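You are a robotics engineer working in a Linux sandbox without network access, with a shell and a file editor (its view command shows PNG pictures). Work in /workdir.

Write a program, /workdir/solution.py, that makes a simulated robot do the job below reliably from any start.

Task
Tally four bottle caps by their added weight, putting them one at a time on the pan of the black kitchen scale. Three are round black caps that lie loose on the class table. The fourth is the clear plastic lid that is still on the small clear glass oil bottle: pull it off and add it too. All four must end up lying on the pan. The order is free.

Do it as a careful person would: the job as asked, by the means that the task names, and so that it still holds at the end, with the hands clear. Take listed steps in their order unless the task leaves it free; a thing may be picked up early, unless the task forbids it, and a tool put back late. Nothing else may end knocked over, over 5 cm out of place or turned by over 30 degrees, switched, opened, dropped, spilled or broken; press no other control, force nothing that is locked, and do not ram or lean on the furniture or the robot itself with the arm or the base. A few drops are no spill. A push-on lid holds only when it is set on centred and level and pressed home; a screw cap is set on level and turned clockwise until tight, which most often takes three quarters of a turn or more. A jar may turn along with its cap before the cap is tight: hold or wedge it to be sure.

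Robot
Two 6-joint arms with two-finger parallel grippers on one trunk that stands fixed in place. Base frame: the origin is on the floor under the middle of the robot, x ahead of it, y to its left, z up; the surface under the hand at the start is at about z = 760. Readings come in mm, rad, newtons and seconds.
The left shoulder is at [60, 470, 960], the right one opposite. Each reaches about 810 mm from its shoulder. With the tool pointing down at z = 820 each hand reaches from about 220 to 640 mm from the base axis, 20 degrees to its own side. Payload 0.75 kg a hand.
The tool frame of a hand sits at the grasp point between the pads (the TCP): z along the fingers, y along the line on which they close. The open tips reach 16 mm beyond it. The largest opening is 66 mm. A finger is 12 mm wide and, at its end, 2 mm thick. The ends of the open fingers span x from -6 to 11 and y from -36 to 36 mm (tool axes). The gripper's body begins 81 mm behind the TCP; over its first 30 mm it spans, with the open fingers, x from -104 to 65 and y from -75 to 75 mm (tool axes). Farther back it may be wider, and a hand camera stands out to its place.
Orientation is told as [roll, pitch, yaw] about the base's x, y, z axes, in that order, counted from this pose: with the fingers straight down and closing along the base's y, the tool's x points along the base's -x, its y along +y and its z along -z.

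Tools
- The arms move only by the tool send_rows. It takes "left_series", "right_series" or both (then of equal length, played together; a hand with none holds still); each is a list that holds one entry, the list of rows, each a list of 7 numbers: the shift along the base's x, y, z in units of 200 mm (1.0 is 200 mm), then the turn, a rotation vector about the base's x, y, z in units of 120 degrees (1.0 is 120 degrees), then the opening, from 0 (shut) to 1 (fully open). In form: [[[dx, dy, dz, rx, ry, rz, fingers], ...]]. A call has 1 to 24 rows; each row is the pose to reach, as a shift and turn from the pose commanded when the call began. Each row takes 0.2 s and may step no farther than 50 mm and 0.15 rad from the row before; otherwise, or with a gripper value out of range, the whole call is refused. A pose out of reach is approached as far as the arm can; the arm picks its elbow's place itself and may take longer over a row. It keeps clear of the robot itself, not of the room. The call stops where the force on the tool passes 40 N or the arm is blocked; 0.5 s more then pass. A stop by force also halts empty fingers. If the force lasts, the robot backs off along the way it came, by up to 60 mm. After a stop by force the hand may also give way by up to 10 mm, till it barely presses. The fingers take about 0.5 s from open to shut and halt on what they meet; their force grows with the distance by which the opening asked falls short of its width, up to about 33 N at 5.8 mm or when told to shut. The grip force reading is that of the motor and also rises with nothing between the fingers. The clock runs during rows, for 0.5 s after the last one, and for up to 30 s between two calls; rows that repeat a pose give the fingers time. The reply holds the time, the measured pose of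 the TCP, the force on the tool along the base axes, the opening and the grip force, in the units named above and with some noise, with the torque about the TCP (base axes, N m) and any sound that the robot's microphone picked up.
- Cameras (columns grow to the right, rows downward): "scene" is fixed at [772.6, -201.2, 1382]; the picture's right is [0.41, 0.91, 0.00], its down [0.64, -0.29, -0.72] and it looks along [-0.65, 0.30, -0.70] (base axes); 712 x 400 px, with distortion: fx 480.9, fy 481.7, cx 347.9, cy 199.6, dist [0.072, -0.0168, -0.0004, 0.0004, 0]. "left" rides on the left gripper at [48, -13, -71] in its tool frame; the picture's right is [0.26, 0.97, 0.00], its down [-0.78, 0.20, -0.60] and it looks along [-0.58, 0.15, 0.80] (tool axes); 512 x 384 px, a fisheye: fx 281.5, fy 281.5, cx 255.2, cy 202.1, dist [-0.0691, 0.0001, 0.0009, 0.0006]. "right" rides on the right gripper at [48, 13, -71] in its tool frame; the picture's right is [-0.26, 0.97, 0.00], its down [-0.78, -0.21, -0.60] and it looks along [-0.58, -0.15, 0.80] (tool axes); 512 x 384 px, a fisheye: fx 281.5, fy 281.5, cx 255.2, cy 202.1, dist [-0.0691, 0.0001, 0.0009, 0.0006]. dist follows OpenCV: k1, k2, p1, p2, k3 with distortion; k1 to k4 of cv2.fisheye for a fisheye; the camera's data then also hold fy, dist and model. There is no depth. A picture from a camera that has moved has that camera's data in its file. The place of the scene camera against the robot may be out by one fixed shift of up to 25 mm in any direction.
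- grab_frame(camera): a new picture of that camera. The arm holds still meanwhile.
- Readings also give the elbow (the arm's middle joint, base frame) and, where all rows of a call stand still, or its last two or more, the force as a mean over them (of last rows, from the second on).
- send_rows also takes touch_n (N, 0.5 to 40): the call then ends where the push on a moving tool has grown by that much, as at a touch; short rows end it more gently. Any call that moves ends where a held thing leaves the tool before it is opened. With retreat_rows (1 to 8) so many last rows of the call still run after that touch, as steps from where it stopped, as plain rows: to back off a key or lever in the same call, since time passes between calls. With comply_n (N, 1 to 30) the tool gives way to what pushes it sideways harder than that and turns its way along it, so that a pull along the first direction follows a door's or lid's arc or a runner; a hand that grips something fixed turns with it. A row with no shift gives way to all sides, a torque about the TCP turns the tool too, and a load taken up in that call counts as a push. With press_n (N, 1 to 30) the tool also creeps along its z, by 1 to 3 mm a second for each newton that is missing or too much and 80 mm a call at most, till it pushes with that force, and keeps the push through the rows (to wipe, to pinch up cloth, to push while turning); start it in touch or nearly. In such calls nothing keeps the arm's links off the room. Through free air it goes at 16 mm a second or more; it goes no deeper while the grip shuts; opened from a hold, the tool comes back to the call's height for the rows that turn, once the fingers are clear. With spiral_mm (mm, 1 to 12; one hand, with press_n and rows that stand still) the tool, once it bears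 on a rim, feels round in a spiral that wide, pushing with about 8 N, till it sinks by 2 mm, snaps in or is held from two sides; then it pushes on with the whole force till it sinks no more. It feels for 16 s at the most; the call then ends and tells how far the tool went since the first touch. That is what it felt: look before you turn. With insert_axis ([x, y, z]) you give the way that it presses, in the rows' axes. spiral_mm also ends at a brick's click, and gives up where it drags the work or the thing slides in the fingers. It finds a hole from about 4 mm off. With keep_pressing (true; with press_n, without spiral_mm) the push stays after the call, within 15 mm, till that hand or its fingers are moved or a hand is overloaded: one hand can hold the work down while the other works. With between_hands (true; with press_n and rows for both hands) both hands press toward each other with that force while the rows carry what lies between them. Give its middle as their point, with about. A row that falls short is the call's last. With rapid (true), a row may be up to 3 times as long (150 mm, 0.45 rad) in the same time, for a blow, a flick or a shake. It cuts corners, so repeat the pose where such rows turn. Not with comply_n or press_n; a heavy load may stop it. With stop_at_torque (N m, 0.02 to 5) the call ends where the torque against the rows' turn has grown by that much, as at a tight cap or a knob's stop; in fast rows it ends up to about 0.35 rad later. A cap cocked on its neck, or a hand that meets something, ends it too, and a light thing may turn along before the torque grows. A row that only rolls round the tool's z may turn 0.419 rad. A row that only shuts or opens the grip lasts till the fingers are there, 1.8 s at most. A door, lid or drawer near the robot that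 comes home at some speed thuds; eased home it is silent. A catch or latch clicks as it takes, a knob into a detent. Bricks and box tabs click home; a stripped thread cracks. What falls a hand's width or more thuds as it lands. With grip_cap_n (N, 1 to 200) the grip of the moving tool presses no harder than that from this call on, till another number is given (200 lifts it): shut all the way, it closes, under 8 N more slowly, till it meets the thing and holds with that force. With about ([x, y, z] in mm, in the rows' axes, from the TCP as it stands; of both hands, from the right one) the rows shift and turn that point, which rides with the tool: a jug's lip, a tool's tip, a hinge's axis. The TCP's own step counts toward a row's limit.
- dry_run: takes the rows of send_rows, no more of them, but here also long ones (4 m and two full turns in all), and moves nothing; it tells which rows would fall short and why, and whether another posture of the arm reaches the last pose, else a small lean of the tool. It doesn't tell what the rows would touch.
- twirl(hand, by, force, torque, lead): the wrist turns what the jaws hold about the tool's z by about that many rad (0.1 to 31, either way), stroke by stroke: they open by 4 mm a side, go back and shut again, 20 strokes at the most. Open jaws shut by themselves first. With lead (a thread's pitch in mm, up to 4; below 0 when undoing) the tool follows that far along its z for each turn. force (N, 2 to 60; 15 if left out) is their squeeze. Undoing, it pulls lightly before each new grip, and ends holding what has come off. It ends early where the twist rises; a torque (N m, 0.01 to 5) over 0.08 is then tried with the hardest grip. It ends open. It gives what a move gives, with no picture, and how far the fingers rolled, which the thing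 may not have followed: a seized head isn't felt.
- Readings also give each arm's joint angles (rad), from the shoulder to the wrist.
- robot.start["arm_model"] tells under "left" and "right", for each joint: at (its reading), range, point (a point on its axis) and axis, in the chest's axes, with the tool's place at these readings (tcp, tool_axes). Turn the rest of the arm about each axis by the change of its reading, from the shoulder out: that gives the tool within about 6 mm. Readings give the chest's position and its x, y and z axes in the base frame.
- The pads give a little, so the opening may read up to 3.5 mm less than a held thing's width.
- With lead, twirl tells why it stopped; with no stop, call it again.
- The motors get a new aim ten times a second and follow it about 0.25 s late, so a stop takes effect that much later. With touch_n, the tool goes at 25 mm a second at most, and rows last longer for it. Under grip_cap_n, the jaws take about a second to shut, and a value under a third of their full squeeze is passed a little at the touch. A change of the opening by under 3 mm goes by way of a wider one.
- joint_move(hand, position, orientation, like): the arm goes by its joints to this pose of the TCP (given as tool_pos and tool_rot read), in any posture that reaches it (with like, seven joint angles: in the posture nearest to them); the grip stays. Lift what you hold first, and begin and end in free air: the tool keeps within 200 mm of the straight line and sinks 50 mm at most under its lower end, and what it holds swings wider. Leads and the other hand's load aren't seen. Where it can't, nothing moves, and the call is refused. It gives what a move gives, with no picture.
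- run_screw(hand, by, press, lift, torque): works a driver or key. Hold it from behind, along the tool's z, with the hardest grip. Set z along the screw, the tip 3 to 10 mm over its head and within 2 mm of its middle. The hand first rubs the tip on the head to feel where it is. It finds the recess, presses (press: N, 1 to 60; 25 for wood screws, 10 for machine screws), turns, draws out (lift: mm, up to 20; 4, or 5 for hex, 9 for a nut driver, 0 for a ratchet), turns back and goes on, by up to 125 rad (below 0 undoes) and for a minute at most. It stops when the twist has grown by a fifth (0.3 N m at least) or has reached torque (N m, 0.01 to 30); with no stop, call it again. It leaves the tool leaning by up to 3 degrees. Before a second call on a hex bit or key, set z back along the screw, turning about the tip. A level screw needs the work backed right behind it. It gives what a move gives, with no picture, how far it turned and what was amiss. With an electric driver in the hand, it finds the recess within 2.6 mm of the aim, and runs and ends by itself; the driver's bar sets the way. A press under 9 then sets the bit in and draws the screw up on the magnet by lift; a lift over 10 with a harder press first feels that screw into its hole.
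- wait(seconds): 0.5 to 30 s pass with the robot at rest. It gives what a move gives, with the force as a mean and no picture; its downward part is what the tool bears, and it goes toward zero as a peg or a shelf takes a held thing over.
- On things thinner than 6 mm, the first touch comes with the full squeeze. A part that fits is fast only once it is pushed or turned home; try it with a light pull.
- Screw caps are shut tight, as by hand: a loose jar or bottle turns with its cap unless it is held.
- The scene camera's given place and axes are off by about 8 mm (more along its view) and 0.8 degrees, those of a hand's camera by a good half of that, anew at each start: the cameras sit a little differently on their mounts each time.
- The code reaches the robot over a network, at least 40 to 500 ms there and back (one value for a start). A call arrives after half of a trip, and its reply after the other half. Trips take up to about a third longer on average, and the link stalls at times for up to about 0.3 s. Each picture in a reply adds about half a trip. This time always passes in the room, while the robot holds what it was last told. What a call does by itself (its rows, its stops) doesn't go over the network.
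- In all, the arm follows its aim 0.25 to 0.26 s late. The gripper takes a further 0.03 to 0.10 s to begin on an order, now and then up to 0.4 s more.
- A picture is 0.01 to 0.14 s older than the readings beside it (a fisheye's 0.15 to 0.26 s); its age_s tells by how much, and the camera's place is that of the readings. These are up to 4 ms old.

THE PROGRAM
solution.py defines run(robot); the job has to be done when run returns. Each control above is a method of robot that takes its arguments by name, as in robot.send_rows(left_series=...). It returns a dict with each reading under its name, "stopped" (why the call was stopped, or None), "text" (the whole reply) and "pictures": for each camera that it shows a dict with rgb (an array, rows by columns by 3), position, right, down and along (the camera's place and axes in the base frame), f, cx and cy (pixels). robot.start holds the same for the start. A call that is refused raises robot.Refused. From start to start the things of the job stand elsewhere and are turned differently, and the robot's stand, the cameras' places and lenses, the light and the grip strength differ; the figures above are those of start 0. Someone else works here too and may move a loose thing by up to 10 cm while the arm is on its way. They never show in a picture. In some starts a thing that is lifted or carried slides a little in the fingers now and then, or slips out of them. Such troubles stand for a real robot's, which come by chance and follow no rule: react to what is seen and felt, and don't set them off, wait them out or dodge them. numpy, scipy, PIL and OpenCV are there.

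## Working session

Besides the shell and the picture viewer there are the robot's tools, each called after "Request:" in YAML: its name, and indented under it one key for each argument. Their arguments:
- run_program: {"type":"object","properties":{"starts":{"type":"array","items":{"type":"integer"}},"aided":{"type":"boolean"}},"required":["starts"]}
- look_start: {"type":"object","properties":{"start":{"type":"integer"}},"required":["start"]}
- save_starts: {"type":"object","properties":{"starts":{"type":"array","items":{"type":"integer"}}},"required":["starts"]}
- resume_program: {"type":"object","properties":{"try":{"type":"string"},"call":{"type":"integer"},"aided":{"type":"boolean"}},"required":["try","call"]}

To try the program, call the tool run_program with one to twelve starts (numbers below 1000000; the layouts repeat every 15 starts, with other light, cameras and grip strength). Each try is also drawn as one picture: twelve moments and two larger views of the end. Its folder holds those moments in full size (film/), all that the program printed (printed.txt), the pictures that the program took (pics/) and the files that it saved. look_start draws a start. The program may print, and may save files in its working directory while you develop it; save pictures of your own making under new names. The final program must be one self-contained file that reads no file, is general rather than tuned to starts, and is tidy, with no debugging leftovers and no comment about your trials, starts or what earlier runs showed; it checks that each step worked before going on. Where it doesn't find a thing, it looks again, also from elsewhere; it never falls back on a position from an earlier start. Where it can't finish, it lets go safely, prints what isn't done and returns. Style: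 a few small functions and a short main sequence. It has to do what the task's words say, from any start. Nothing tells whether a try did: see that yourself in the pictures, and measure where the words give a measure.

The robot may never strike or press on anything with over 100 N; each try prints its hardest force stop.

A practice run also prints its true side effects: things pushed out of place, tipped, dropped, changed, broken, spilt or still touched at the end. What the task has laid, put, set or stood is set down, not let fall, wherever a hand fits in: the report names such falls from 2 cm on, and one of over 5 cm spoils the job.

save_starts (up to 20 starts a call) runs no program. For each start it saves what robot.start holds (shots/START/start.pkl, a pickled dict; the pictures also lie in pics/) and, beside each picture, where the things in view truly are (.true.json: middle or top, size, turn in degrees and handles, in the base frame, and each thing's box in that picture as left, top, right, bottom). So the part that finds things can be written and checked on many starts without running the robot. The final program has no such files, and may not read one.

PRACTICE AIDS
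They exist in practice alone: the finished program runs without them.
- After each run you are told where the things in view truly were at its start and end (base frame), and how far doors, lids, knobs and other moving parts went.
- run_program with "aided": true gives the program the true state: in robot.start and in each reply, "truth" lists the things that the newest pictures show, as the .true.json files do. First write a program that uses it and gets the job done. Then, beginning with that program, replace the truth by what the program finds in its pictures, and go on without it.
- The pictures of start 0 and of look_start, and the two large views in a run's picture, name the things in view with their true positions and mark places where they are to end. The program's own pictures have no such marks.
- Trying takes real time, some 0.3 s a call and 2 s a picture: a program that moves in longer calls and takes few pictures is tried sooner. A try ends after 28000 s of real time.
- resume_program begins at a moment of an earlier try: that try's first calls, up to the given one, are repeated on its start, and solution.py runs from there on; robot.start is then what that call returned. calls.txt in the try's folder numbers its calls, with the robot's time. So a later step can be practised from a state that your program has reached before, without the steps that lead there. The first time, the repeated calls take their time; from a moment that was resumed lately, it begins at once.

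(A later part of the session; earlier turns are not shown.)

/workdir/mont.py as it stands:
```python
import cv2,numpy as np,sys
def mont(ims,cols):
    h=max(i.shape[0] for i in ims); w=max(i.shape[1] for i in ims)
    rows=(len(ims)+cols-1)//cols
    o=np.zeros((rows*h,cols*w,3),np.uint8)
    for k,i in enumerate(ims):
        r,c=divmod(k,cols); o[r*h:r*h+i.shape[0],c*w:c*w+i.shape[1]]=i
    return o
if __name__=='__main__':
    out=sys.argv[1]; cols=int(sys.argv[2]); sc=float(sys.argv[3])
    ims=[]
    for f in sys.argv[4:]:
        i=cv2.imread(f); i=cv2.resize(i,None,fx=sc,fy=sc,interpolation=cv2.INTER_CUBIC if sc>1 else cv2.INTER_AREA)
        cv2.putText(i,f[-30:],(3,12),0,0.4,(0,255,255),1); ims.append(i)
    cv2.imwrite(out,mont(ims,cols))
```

View /workdir/v/a.png

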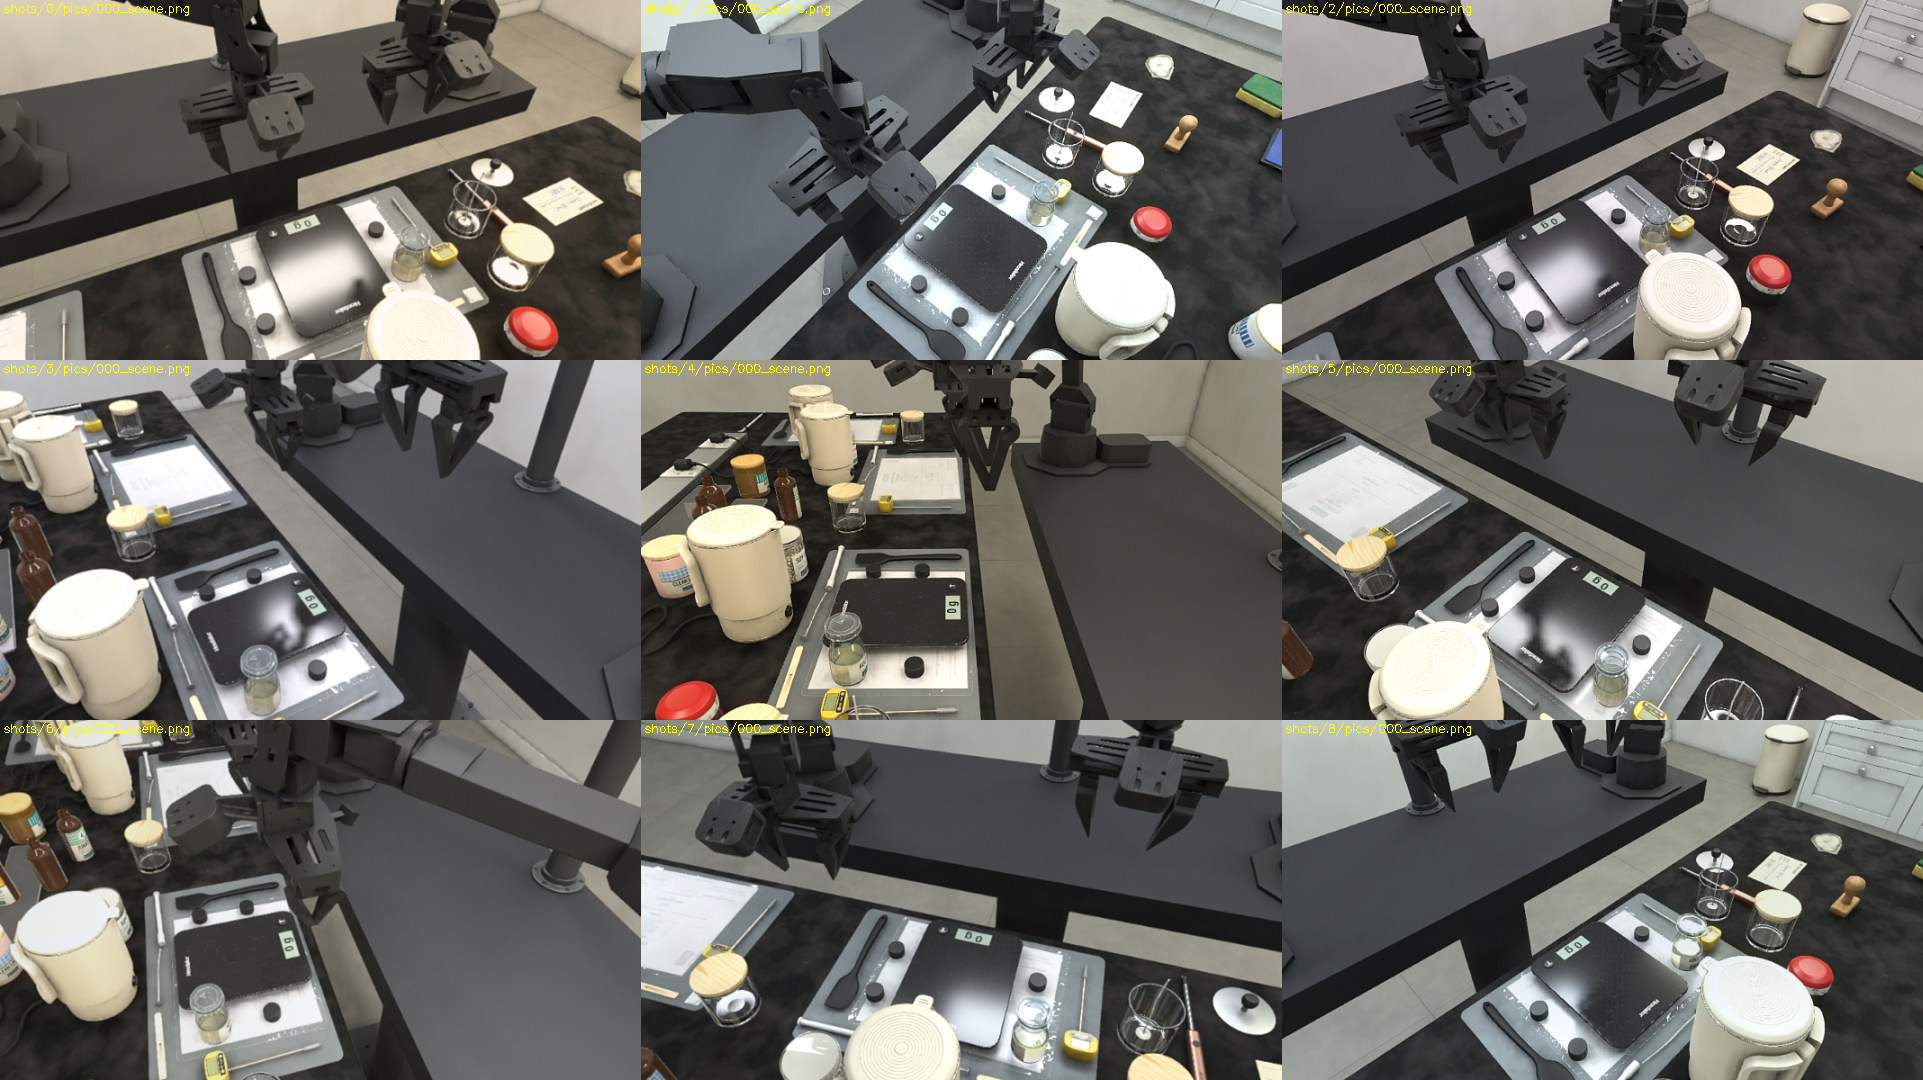

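View /workdir/v/b.png

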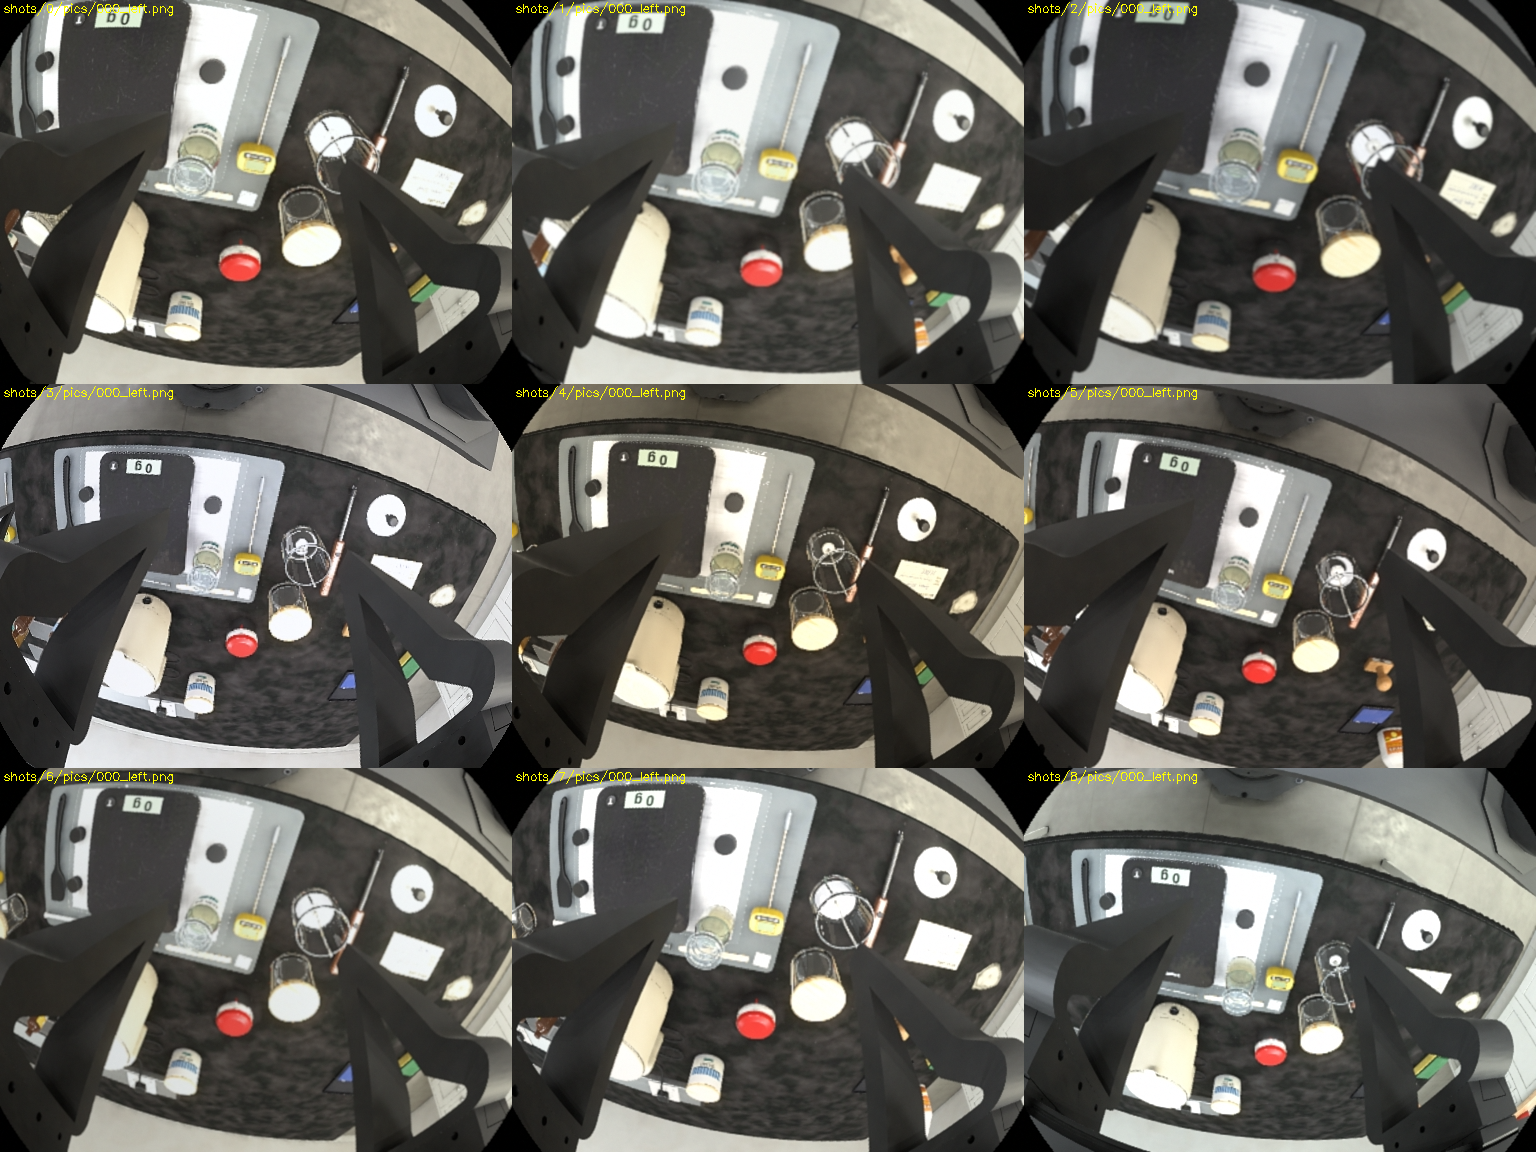

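View /workdir/v/c.png

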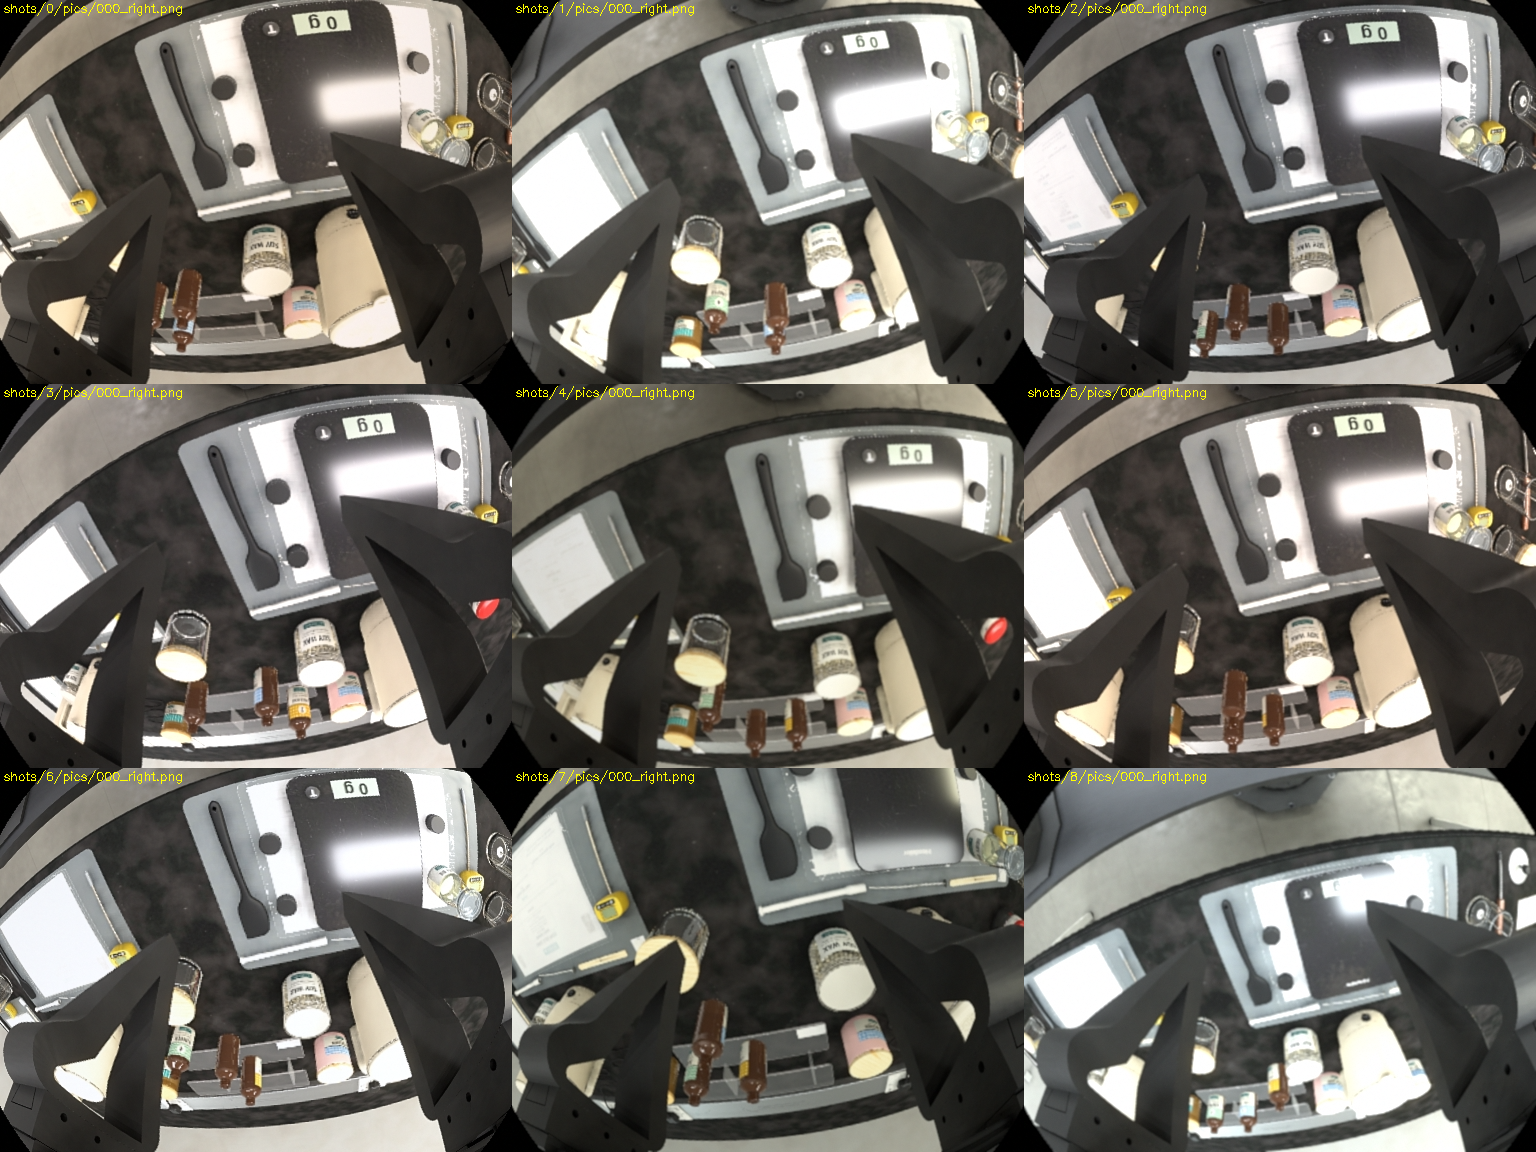

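```bash
cd /workdir; cat > tab.py <<'E'
import json,pickle,sys,glob,os,numpy as np
alln={}
for s in sorted(int(x) for x in os.listdir('shots')):
    th={}
    for c in ['scene','left','right']:
        for t in json.load(open(f'shots/{s}/pics/000_{c}.true.json'))['things']:
            th[(t['name'],tuple(t.get('centre',t.get('top'))))]=t
    pan=[(c,t['yaw']) for (n,c),t in th.items() if n=='kitchen scale pan'][0]
    p=np.array(pan[0])
    print(s,pan,[(n[:8],tuple((np.array(c)-p)[:2].astype(int).tolist()),t['yaw']) for (n,c),t in sorted(th.items()) if n in('bottle cap','oil bottle')])
    for (n,c),t in th.items(): alln.setdefault(n,set()).add((tuple((np.array(c)-p)[:2].astype(int).tolist()),tuple(t.get('size',())),tuple(t.get('foot_top_z',()))))
for n,v in alln.items(): print(n,sorted(v)[:4])
E
python3 tab.py
python3 -c "
import cv2
from mont import mont
c=[(4,'scene',228,320),(3,'scene',290,355),(6,'scene',233,325),(7,'scene',435,345),(0,'left',197,160),(0,'right',440,135)]
ims=[]
for s,n,x,y in c:
    i=cv2.imread(f'shots/{s}/pics/000_{n}.png'); i=cv2.copyMakeBorder(i,60,60,60,60,0)[y:y+120,x:x+120]
    ims.append(cv2.resize(i,None,fx=4.5,fy=4.5,interpolation=cv2.INTER_CUBIC))
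cv2.imwrite('v/a.png',mont(ims,3))"
```

```text
0 ((398.0, -20.0, 780.0), -90.0) [('bottle c', (-48, -120), -90.0), ('bottle c', (-48, 120), -90.0), ('bottle c', (42, -120), -90.0), ('oil bott', (42, 125), -90.0)]
1 ((398.0, -20.0, 780.0), -90.0) [('bottle c', (-48, -120), -90.0), ('bottle c', (-48, 120), -90.0), ('bottle c', (42, -120), -90.0), ('oil bott', (42, 125), -90.0)]
2 ((398.0, -20.0, 780.0), -90.0) [('bottle c', (-48, -120), -90.0), ('bottle c', (-48, 120), -90.0), ('bottle c', (42, -120), -90.0), ('oil bott', (42, 125), -90.0)]
3 ((448.0, 30.0, 780.0), -90.0) [('bottle c', (-48, -120), -90.0), ('bottle c', (-48, 120), -90.0), ('bottle c', (42, -120), -90.0), ('oil bott', (42, 125), -90.0)]
4 ((448.0, 30.0, 780.0), -90.0) [('bottle c', (-48, -120), -90.0), ('bottle c', (-48, 120), -90.0), ('bottle c', (42, -120), -90.0), ('oil bott', (42, 125), -90.0)]
5 ((398.0, -20.0, 780.0), -90.0) [('bottle c', (-48, -120), -90.0), ('bottle c', (-48, 120), -90.0), ('bottle c', (42, -120), -90.0), ('oil bott', (42, 125), -90.0)]
6 ((398.0, -20.0, 780.0), -90.0) [('bottle c', (-48, -120), -90.0), ('bottle c', (-48, 120), -90.0), ('bottle c', (42, -120), -90.0), ('oil bott', (42, 125), -90.0)]
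7 ((398.0, -70.0, 780.0), -90.0) [('bottle c', (-48, -120), -90.0), ('bottle c', (-48, 120), -90.0), ('bottle c', (42, -120), -90.0), ('oil bott', (65, 125), 8.0)]
8 ((448.0, -20.0, 780.0), -90.0) [('bottle c', (-48, -120), -90.0), ('bottle c', (-48, 120), -90.0), ('bottle c', (42, -120), -90.0), ('oil bott', (45, 128), 87.0)]
9 ((398.0, 30.0, 780.0), -90.0) [('bottle c', (-48, -120), -90.0), ('bottle c', (-48, 120), -90.0), ('bottle c', (42, -120), -90.0), ('oil bott', (42, 125), -90.0)]
10 ((398.0, -20.0, 780.0), -90.0) [('bottle c', (-48, -120), -90.0), ('bottle c', (-48, 120), -90.0), ('bottle c', (42, -120), -90.0), ('oil bott', (42, 125), -90.0)]
11 ((398.0, -20.0, 780.0), -90.0) [('bottle c', (-48, -120), -90.0), ('bottle c', (-48, 120), -90.0), ('bottle c', (42, -120), -90.0), ('oil bott', (42, 125), -90.0)]
12 ((398.0, -20.0, 780.0), -90.0) [('bottle c', (-48, -120), -90.0), ('bottle c', (-48, 120), -90.0), ('bottle c', (42, -120), -90.0), ('oil bott', (42, 125), -90.0)]
13 ((398.0, -20.0, 780.0), -90.0) [('bottle c', (-48, -120), -90.0), ('bottle c', (-48, 120), -90.0), ('bottle c', (42, -120), -90.0), ('oil bott', (42, 125), -90.0)]
14 ((448.0, 30.0, 780.0), -90.0) [('bottle c', (-48, -120), -90.0), ('bottle c', (-48, 120), -90.0), ('bottle c', (42, -120), -90.0), ('oil bott', (42, 125), -90.0)]
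15 ((398.0, -20.0, 780.0), -90.0) [('bottle c', (-48, -120), -90.0), ('bottle c', (-48, 120), -90.0), ('bottle c', (42, -120), -90.0), ('oil bott', (42, 125), -90.0)]
16 ((398.0, -20.0, 780.0), -90.0) [('bottle c', (-48, -120), -90.0), ('bottle c', (-48, 120), -90.0), ('bottle c', (42, -120), -90.0), ('oil bott', (42, 125), -90.0)]
17 ((398.0, -20.0, 780.0), -90.0) [('bottle c', (-48, -120), -90.0), ('bottle c', (-48, 120), -90.0), ('bottle c', (42, -120), -90.0), ('oil bott', (42, 125), -90.0)]
18 ((448.0, 30.0, 780.0), -90.0) [('bottle c', (-48, -120), -90.0), ('bottle c', (-48, 120), -90.0), ('bottle c', (42, -120), -90.0), ('oil bott', (42, 125), -90.0)]
19 ((448.0, 30.0, 780.0), -90.0) [('bottle c', (-48, -120), -90.0), ('bottle c', (-48, 120), -90.0), ('bottle c', (42, -120), -90.0), ('oil bott', (42, 125), -90.0)]
bottle cap [((-48, -120), (28.0, 28.0, 16.0), (762.0, 778.0)), ((-48, 120), (28.0, 28.0, 16.0), (762.0, 778.0)), ((42, -120), (28.0, 28.0, 16.0), (762.0, 778.0))]
kitchen scale pan [((0, 0), (146.0, 140.0), ())]
oil bottle [((42, 125), (49.0, 49.0, 91.0), (762.0, 853.0)), ((45, 128), (49.0, 49.0, 91.0), (762.0, 853.0)), ((65, 125), (49.0, 49.0, 91.0), (762.0, 853.0))]
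plastic lid [((42, 125), (47.0, 47.0, 10.0), (846.0, 856.0)), ((45, 128), (47.0, 47.0, 10.0), (846.0, 856.0)), ((65, 125), (47.0, 47.0, 10.0), (846.0, 856.0))]
kitchen scale tare button [((-104, -55), (), ())]
candle wick [((-3, 278), (13.0, 12.0, 123.0), (772.0, 894.0))]
probe cap [((-95, 190), (7.0, 6.0, 27.0), (761.0, 768.0)), ((-95, 191), (7.0, 6.0, 27.0), (761.0, 768.0)), ((-93, -388), (7.0, 6.0, 27.0), (761.0, 768.0))]
kitchen scale [((-18, 0), (170.0, 220.0, 18.0), (762.0, 780.0))]
wicked jar [((-3, 278), (72.0, 72.0, 79.0), (760.0, 839.0))]
spatula [((-20, -167), (207.0, 40.0, 10.0), (759.0, 772.0))]
thermometer [((-21, 192), (46.0, 26.0, 166.0), (761.0, 787.0))]
laminated menu [((-16, 10), (302.0, 230.0, 1.0), (761.0, 762.0))]
work mat [((2, 4), (428.0, 276.0, 1.0), (760.0, 761.0)), ((2, 5), (428.0, 276.0, 1.0), (760.0, 761.0)), ((3, 4), (428.0, 276.0, 1.0), (760.0, 761.0))]
wooden lid [((112, 280), (74.0, 74.0, 17.0), (830.0, 847.0)), ((120, -313), (74.0, 74.0, 17.0), (830.0, 847.0))]
wick tube [((116, -141), (13.0, 11.0, 134.0), (761.0, 772.0))]
screw lid [((199, -126), (70.0, 70.0, 15.0), (832.0, 847.0)), ((199, -125), (70.0, 70.0, 15.0), (832.0, 847.0))]
melter lid [((202, 6), (129.0, 115.0, 17.0), (930.0, 946.0))]
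candle jar [((112, 280), (72.0, 72.0, 79.0), (760.0, 839.0)), ((120, -313), (72.0, 72.0, 79.0), (760.0, 839.0))]
wax jar [((199, -126), (69.0, 69.0, 84.0), (760.0, 844.0))]
wick sticker [((-3, 278), (20.0, 20.0, 1.0), (771.0, 772.0))]
lighter button [((-3, 345), (), ())]
```

View /workdir/v/a.png

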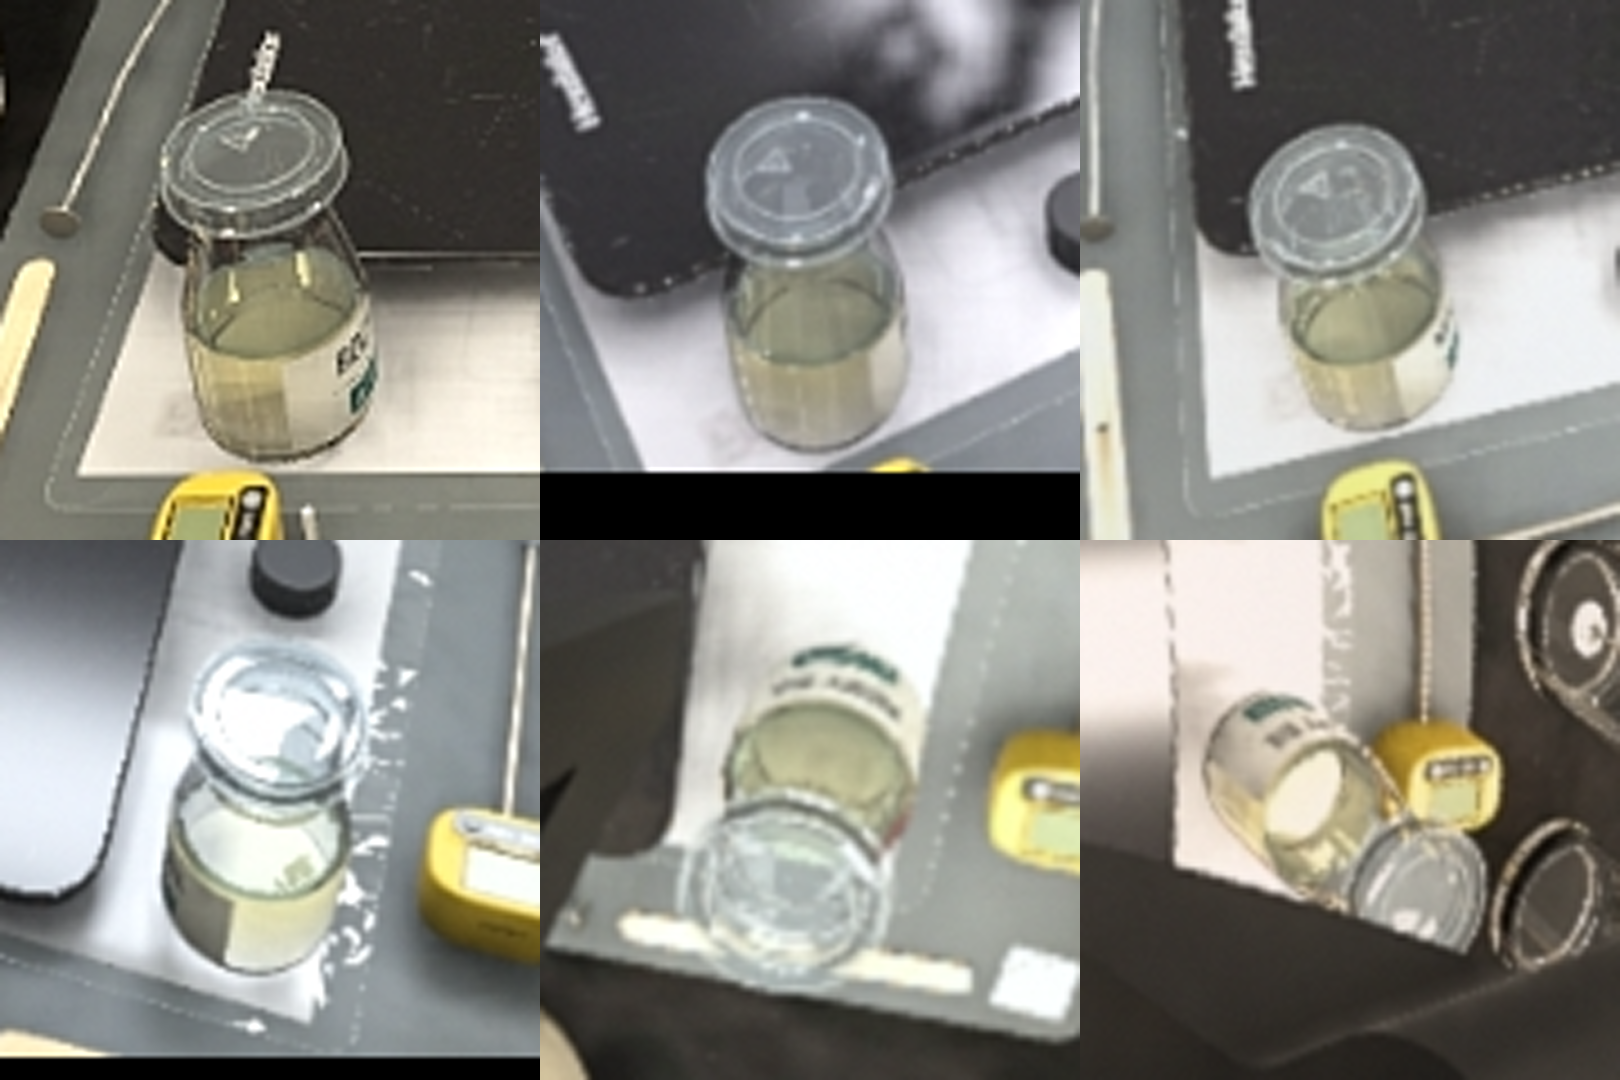

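Request:
look_start:
  start: 13

```text
time: 0.0
left_tool_pos: [324.5, 141.7, 1044.6]
left_tool_rot: [0.01, 0.007, -0.002]
left_force: [1.1, 0.0, 0.8]
left_wrist_torque: [-0.02, -0.04, 0.0]
left_width: 66.0
left_grasp_force: 0.0
left_joint angles: [0.892, 0.222, 0.0, 1.333, 0.0, 1.599, 0.89]
left_elbow: [138.5, 375.7, 1237.1]
right_tool_pos: [336.6, -109.6, 1002.7]
right_tool_rot: [-0.011, 0.008, 0.0]
right_force: [0.1, -0.4, -0.8]
right_wrist_torque: [0.0, -0.03, 0.01]
right_width: 65.9
right_grasp_force: 0.1
right_joint angles: [0.916, 0.346, 0.0, 1.29, 0.0, 1.518, 0.916]
right_elbow: [153.5, -345.3, 1223.3]
chest position: [0.0, -0.0, 960.0]
chest axes: [[1.0, -0.0002, 0.0], [0.0002, 1.0, 0.0], [0.0, 0.0, 1.0]]
pictures: runs/002_start13/pics/000_scene.png, runs/002_start13/pics/000_right.png, runs/002_start13/pics/000_left.png
```

```bash
cd /workdir; cat > geo.py <<'E'
import numpy as np, json, pickle, cv2
from scipy.spatial.transform import Rotation as Rot
from scipy.optimize import least_squares
def camR(p): return np.array([p['right'],p['down'],p['along']],float).T
def proj(p,X,R=None,C=None):
    R=camR(p) if R is None else R; C=np.array(p['position']) if C is None else C
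    v=(np.asarray(X,float)-C)@R; k=p['dist']
    if p['model']=='fisheye':
        r=np.hypot(v[...,0],v[...,1])+1e-9; t=np.arctan2(r,v[...,2])
        td=t*(1+k[0]*t**2+k[1]*t**4+k[2]*t**6+k[3]*t**8)
        x=v[...,0]/r*td; y=v[...,1]/r*td
    else:
        a=v[...,0]/v[...,2]; b=v[...,1]/v[...,2]; r2=a*a+b*b; g=1+k[0]*r2+k[1]*r2**2+k[4]*r2**3
        x=a*g+2*k[2]*a*b+k[3]*(r2+2*a*a); y=b*g+k[2]*(r2+2*b*b)+2*k[3]*a*b
    return np.stack([p['f']*x+p['cx'],p['fy']*y+p['cy']],-1)
def corners(t):
    s=np.array(t['size'])/2; c=np.array([[a,b,d] for a in(-1,1) for b in(-1,1) for d in(-1,1)])*s
    cen=np.array(t['centre'],float)
    return Rot.from_euler('z',t['yaw'],degrees=True).apply(c)+cen
def truepose(p,things):
    T=[t for t in things if 'box' in t and 'size' in t and t.get('tilt')==0 and t['name'] not in('work mat','laminated menu','candle wick')]
    R0=camR(p); C0=np.array(p['position'])
    W,H=(512,384) if p['model']=='fisheye' else (712,400)
    def res(x):
        R=Rot.from_rotvec(x[:3]).as_matrix()@R0; o=[]
        for t in T:
            q=proj(p,corners(t),R,C0+x[3:]); b=np.r_[q.min(0),q.max(0)]; tb=np.array(t['box'])
            ok=(tb>1)&(tb<np.array([W,H,W,H])-1)
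            o+=list((b-tb)[ok])
        return np.r_[o,x[3:]/30]
    r=least_squares(res,np.zeros(6),loss='soft_l1',x_scale=[.01]*3+[3]*3)
    return r.x,np.sqrt(np.mean(r.fun**2)),len(r.fun)-3
if __name__=='__main__':
  for s in range(20):
    for c in['left','right']:
        p=json.load(open(f'shots/{s}/pics/000_{c}.json')); th=json.load(open(f'shots/{s}/pics/000_{c}.true.json'))['things']
        d=pickle.load(open(f'shots/{s}/start.pkl','rb'))
        x,e,n=truepose(p,th)
        tcp=np.array(d[c+'_tool_pos']); C=np.array(p['position'])
        dt=Rot.from_rotvec(x[:3]).apply(tcp-C)+C+x[3:]-tcp
        print(s,c,np.degrees(x[:3]).round(1),x[3:].round(1),'tcp',dt.round(1),round(e,2),n)
E
python3 geo.py
```

```text
0 left [3.8 2.7 1.1] [ 21.3 -18.5  20.8] tcp [ 17.7 -12.9  19.7] 7.38 31
0 right [ 2.  -0.3  1.6] [-0.5 -7.2  8.4] tcp [ 0.2 -3.4  8.2] 8.4 28
1 left [ 2.2  4.  -0.1] [ 19.4 -11.8  26.2] tcp [14.4 -9.1 23.7] 7.55 31
1 right [ 2.6  2.9 -3.2] [ 4.   6.3 10.2] tcp [-0.4  7.   7.3] 4.66 30
2 left [2.2 5.3 2.2] [ 29.6 -10.   16.9] tcp [22.3 -5.5 13.4] 6.97 31
2 right [ 2.7 -0.8  1.7] [ -7.  -10.7  10.3] tcp [-5.8 -6.  10.5] 6.64 28
3 left [ 2.3 -1.2 -3.2] [-21.8 -13.6   4.7] tcp [-19.6 -13.6   6.3] 4.42 24
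3 right [-0.6 -1.9 -4.2] [-0.2  9.3  2.2] tcp [1.  5.1 3.9] 13.39 31
4 left [ 2.8 -2.9 -1.8] [-23.8 -16.4  -3.8] tcp [-19.9 -14.6  -0.6] 4.79 20
4 right [ 0.6 -5.3  0.9] [-27.7  -3.5 -25.1] tcp [-21.2  -2.  -20.5] 6.54 20
5 left [2.6 3.3 5.6] [-10.4 -46.4  17.3] tcp [-16.3 -38.6  15.4] 5.19 24
5 right [3.5 1.4 0.6] [-6.   2.1  4. ] tcp [-7.6  7.   2.2] 9.8 36
6 left [-0.6 -1.1  2. ] [-24.2 -21.2  13.8] tcp [-23.4 -20.2  14.5] 10.34 35
6 right [-6.4 -2.  -3.6] [-7.7 38.8 17.7] tcp [-6.5 28.1 21.4] 10.43 33
7 left [-1.2 -2.  -2. ] [-26.3 -13.5   8.3] tcp [-23.4 -16.7   9.8] 9.24 34
7 right [  3.9 -11.9  -0.1] [-71.2  -9.5  -9.8] tcp [-57.5  -5.1   0.8] 13.16 39
8 left [ 1.8 -0.4 -1.1] [-18.   -6.2  11.5] tcp [-17.3  -4.9  12.3] 5.0 28
8 right [4.3 3.  0.5] [ -3.1 -13.1  17.9] tcp [-6.8 -7.2 14.7] 3.07 20
9 left [ 3.7 -4.4 -1.9] [-22.7 -38.1  14.8] tcp [-16.9 -35.2  19.6] 8.13 39
9 right [2.  2.4 0.8] [ 10.7 -10.    2.9] tcp [ 7.8 -6.8  0.5] 7.22 31
10 left [1.  0.7 0.6] [-0.8 -5.5 11.1] tcp [-1.8 -3.7 10.8] 6.42 32
10 right [ 0.9 -1.7  3.3] [ -6.5 -12.7  -7.8] tcp [-3.7 -8.8 -6.5] 8.42 29
11 left [2.1 3.5 3.8] [ -9.9 -13.5  22.6] tcp [-15.4  -7.9  20.4] 14.16 37
11 right [ 4.1 -6.3 -6.5] [-40.   -3.7 -24.1] tcp [-34.   -4.5 -19.5] 11.06 36
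12 left [2.4 7.2 0.4] [26.9 -7.2 32.6] tcp [17.5 -3.8 27.8] 5.66 31
12 right [-0.4  2.1 -0.1] [ 7.7 13.5 13. ] tcp [ 5.1 13.  11.4] 5.33 30
13 left [ 2.3 -1.9  4.5] [-20.  -24.9  12.2] tcp [-19.  -18.4  14.5] 11.22 31
13 right [-0.8  2.2 -1.8] [ 2.1  9.1 13.6] tcp [-1.1  6.6 12.1] 8.58 30
14 left [1.1 3.1 2.2] [  7.1 -21.5  25.6] tcp [  2.7 -18.3  23.5] 4.95 32
14 right [ 0.4 -3.2 -0.4] [-15.9   9.9   4.2] tcp [-12.2  10.1   6.9] 8.89 27
15 left [ 3.   2.  -0.4] [ 20.  -12.1  10. ] tcp [17.6 -8.7  9.1] 8.37 31
15 right [-0.6  0.8  0.2] [ 4.5 10.2 15.6] tcp [ 3.5  9.7 15.1] 5.07 29
16 left [ 2.9  2.6 -0.2] [ 12.1 -16.   23.4] tcp [  8.9 -12.5  22. ] 7.25 31
16 right [ 1.6  2.9 -3.2] [ 0.6  7.3 11.7] tcp [-3.8  6.9  9. ] 3.61 29
17 left [ 2.6 -1.7  2.4] [-32.9 -18.5  12.9] tcp [-31.4 -13.3  15.1] 7.57 36
17 right [-0.  -0.9  0.9] [-0.1  3.8  7.3] tcp [1.2 4.5 8. ] 10.35 33
18 left [ 1.8 -2.  -2.3] [-34.   -6.1   1.3] tcp [-31.1  -6.    3.4] 4.16 24
18 right [-1.1 -2.1 -5.8] [-12.1  17.    7.8] tcp [-11.2  10.8   9.9] 8.17 28
19 left [ 3.4  0.2 -2.1] [  0.2 -15.2   0.4] tcp [  0.5 -12.8   1.1] 4.68 20
19 right [ 0.8 -3.2  1.1] [-28.4  -9.6 -20.5] tcp [-24.4  -7.6 -17.9] 8.09 24
```

```bash
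cd /workdir; python3 - <<'E'
import re
s=open('geo.py').read()
s=s.replace("q=proj(p,corners(t),R,C0+x[3:]);","q=boxpts(p,corners(t),R,C0+x[3:]);")
s=s.replace("def truepose","""def boxpts(p,X,R,C):
    v=(X-C)@R; u=v[:,:2]/np.maximum(v[:,2:],1); a=u.min(0); b=u.max(0); m=(a+b)/2
    P=np.array([[x,y,1] for x in(a[0],m[0],b[0]) for y in(a[1],m[1],b[1])])
    return proj(p,P,np.eye(3),np.zeros(3))
def truepose""")
open('geo.py','w').write(s)
E
python3 geo.py
```

```text
0 left [ 2.4 -1.6 -0. ] [-2.3 -7.5 14.9] tcp [-0.3 -4.5 16.9] 5.06 31
0 right [0.4 0.1 2.9] [-1.2 -0.2 17.1] tcp [-0.7  2.7 16.9] 9.07 28
1 left [ 1.7 -0.4 -0.9] [-5.1 -6.1 21. ] tcp [-4.3 -4.8 21.7] 5.81 31
1 right [ 1.   7.5 -1.4] [33.6 10.2 27.4] tcp [23.6 10.4 21.6] 4.02 30
2 left [ 1.8 -0.2  1.1] [-0.2 -5.6 11.3] tcp [-0.3 -2.5 11.9] 5.77 31
2 right [-0.4  0.3  2.6] [-5.   5.6 24.6] tcp [-4.9  7.3 24.4] 6.55 28
3 left [ 1.8 -0.4 -3.6] [-20.   -8.3  15.1] tcp [-18.7  -9.1  15.8] 3.49 24
3 right [-0.1 -1.5 -3.3] [-1.6  3.2 10. ] tcp [-0.6  0.4 11.2] 13.68 31
4 left [ 2.4 -1.3 -2. ] [-17.5 -13.4   9.2] tcp [-15.4 -12.2  10.9] 2.07 20
4 right [-0.1 -0.1  2. ] [-8.5 -5.9  5.8] tcp [-7.9 -4.4  6. ] 3.87 20
5 left [0.5 1.6 3.6] [-23.2 -24.9  11.5] tcp [-26.1 -21.3  10.4] 5.51 24
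5 right [3.2 1.5 1.5] [-8.3  1.   9.9] tcp [-10.    6.3   8. ] 9.82 36
6 left [-1.3 -1.4  1.1] [-26.8 -13.4  18.3] tcp [-25.4 -14.   19.1] 10.25 35
6 right [-5.3 -1.6 -0.5] [-7.  24.8 25.8] tcp [-5.2 18.  28.7] 10.51 33
7 left [ 0.6 -2.3 -2.7] [-29.9 -21.4  12.9] tcp [-26.5 -23.1  15. ] 9.72 34
7 right [ 3.4 -5.4  2.1] [-39.9 -14.1  15.7] tcp [-33.   -8.   19.9] 16.25 39
8 left [ 2.   0.5 -1.5] [-17.1  -6.3  22.1] tcp [-17.4  -5.1  22.1] 4.5 28
8 right [2.5 6.  1.1] [10.2 -1.6 38.9] tcp [ 2.7  2.3 33.8] 4.47 20
9 left [ 1.2 -1.5 -3. ] [ -6.9 -14.7  22.5] tcp [ -4.4 -15.9  24. ] 6.73 39
9 right [0.  4.4 2.7] [21.8 -2.8 17.3] tcp [16.8 -0.6 13.8] 7.95 31
10 left [1.2 2.1 0.4] [ 5.7 -5.1 16.2] tcp [ 3.  -3.4 14.8] 6.59 32
10 right [-0.6  2.   5.1] [ 11.8 -10.    6.3] tcp [10.3 -6.7  4.8] 10.98 29
11 left [0.6 2.8 2.3] [-14.8   0.8  22. ] tcp [-18.9   3.4  19.9] 14.42 37
11 right [ 4.3 -1.7 -3.7] [-19.6 -18.4  -1.9] tcp [-18.2 -16.3  -1.3] 13.51 36
12 left [ 1.9  3.1 -0.5] [ 1.8 -1.  28.2] tcp [-1.9  1.  26.2] 4.72 31
12 right [-1.9  6.9  1.8] [41.4 18.4 29. ] tcp [33.  17.3 24.2] 4.82 30
13 left [ 0.8 -1.7  3.6] [-21.2 -12.9  16.9] tcp [-20.   -8.9  18.6] 11.33 31
13 right [-0.7  1.9  0.1] [-1.9  5.5 16.8] tcp [-4.3  4.7 15.4] 8.79 30
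14 left [-0.2  0.8  0.8] [-11.1  -7.4  20.8] tcp [-12.2  -6.9  20.1] 4.77 32
14 right [-2.1 -1.   0. ] [-7.4 25.7 20.4] tcp [-6.2 23.1 21.8] 9.85 27
15 left [ 2.1 -1.4 -0.8] [ 0.3 -5.9  8.1] tcp [ 2.3 -4.   9.9] 6.33 31
15 right [-2.7  3.7  2. ] [23.2 19.8 29.5] tcp [19.1 18.  27.2] 4.94 29
16 left [ 1.9 -1.4 -1.2] [-10.2  -7.   16.5] tcp [-8.2 -5.6 18.1] 4.76 31
16 right [ 0.3  7.4 -1.5] [29.  12.3 26.4] tcp [19.2 11.5 20.9] 4.06 29
17 left [ 1.1 -1.4  1.1] [-32.   -3.2  17.5] tcp [-30.6  -1.   18.9] 6.75 36
17 right [-3.5 -0.5  2.3] [-0.5 23.9 19.3] tcp [ 0.6 21.6 20.6] 11.88 33
18 left [ 1.7  0.7 -2.8] [-18.8  -3.7  17.1] tcp [-19.   -3.9  16.9] 2.65 24
18 right [-0.5  0.  -3.6] [-0.2  4.5 18.8] tcp [-1.3  0.9 18.9] 7.27 28
19 left [ 2.6  0.5 -2.7] [-1.9 -7.2  9.4] tcp [-1.9 -6.3  9.6] 1.87 20
19 right [0.2 2.  2.3] [ -3.1 -11.1   8.3] tcp [-5.1 -9.   6.6] 7.02 24
```

```bash
cd /workdir; cat > base0.py <<'E'
import numpy as np, pickle, cv2
from scipy.spatial.transform import Rotation as Rot
DOWN=np.diag([-1.,1.,-1.])
def rpy(r,p,y): return Rot.from_euler('xyz',[r,p,y],degrees=True).as_matrix()@DOWN
class Bot:
    def __init__(s,robot):
        s.r=robot; s.st=robot.start; s.open={h:min(1,s.st[h+'_width']/66) for h in('left','right')}; s.log=[]; s.truth=robot.start.get('truth')
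    def pos(s,h): return np.array(s.st[h+'_tool_pos'])
    def rot(s,h): return Rot.from_euler('xyz',s.st[h+'_tool_rot']).as_matrix()@DOWN
    def show(s,h,tag=''):
        t=s.st; print(tag,'t',t['time'],h,t[h+'_tool_pos'],np.degrees(t[h+'_tool_rot']).round(1),'F',t[h+'_force'],'w',t[h+'_width'],t[h+'_grasp_force'],t['stopped'])
    def rel(s,h,d=(0,0,0),rv=(0,0,0),op=None,step=30,hold=0,**kw):
        d=np.array(d,float); rv=np.array(rv,float)
        if op is not None: s.open[h]=op
        n=max(1,int(np.ceil(max(np.linalg.norm(d)/step,np.linalg.norm(rv)/0.12))))
        k=int(np.ceil(n/(24-hold))); n=int(np.ceil(n/k))
        for j in range(k):
            rows=[[*map(float,d/k*min(1,i/n)/200),*map(float,rv/k*min(1,i/n)/np.radians(120)),float(s.open[h])] for i in range(1,n+1+hold)]
            s.st=s.r.send_rows(**{h+'_series':[rows]},**kw)
            if s.st['stopped']: break
        return s.st
    def go(s,h,p,R=None,**kw):
        rv=np.zeros(3) if R is None else Rot.from_matrix(R@s.rot(h).T).as_rotvec()
        s.rel(h,np.array(p)-s.pos(h),rv,**kw); s.show(h,'go '+str(np.round(p)))
    def pic(s,c,tag=''):
        r=s.r.grab_frame(camera=c); s.log.append((tag,c,r)); return r['pictures'][c]
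    def save(s): pickle.dump(s.log,open('log.pkl','wb'))
def things(tr,name):
    out=[]
    L=tr if isinstance(tr,list) else tr.get('things',None) or [t for v in tr.values() for t in (v if isinstance(v,list) else v['things'])]
    for t in L:
        c=t.get('centre',t.get('top'))
        if t['name']==name and c not in out: out.append(c)
    return [np.array(c) for c in out]
E
cat > e1.py <<'E'
def run(robot):
    b=Bot(robot); print(str(b.truth)[:600]); print([a for a in dir(robot) if not a.startswith('_')])
    P=things(b.truth,'kitchen scale pan')[0]; L=things(b.truth,'plastic lid')[0]
    try:
        b.go('right',[330,-260,1000],rpy(0,0,0)); print(b.st['text'], list(b.st['pictures']))
        b.pic('right'); print(b.log[-1][2]['text'], list(b.log[-1][2]))
        for p,R in [((-50,20,190),(0,0,0)),((-50,20,120),(0,0,0)),((-50,120,120),(0,0,0)),((-48,120,60),(0,0,0)),((-48,120,30),(0,0,0))]:
            b.go('left',P+p,rpy(*R)); b.pic('left'); b.go('left',P+p,rpy(*R)); b.pic('left')
        for op in (0.7,0.4,0,1):
            b.rel('left',op=op,hold=1); b.show('left'); b.pic('left')
        b.pic('scene')
        for d in [(1,0,0)]*5+[(-1,0,0)]*8+[(0,1,0)]*5+[(0,-1,0)]*8+[(0,0,1)]*8+[(0,0,-1)]*8:
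            b.rel('left',np.array(d)*2); b.show('left',str(d))
        b.go('left',P+(-48,120,150),rpy(0,0,0))
        for z in (90,60,30):
            b.go('left',L+(0,0,z),rpy(0,0,0)); b.go('left',L+(0,0,z),rpy(0,0,0)); b.pic('left')
        b.pic('scene')
    finally: b.save()
E
cat base0.py e1.py > solution.py
```

```text
(no output)
```

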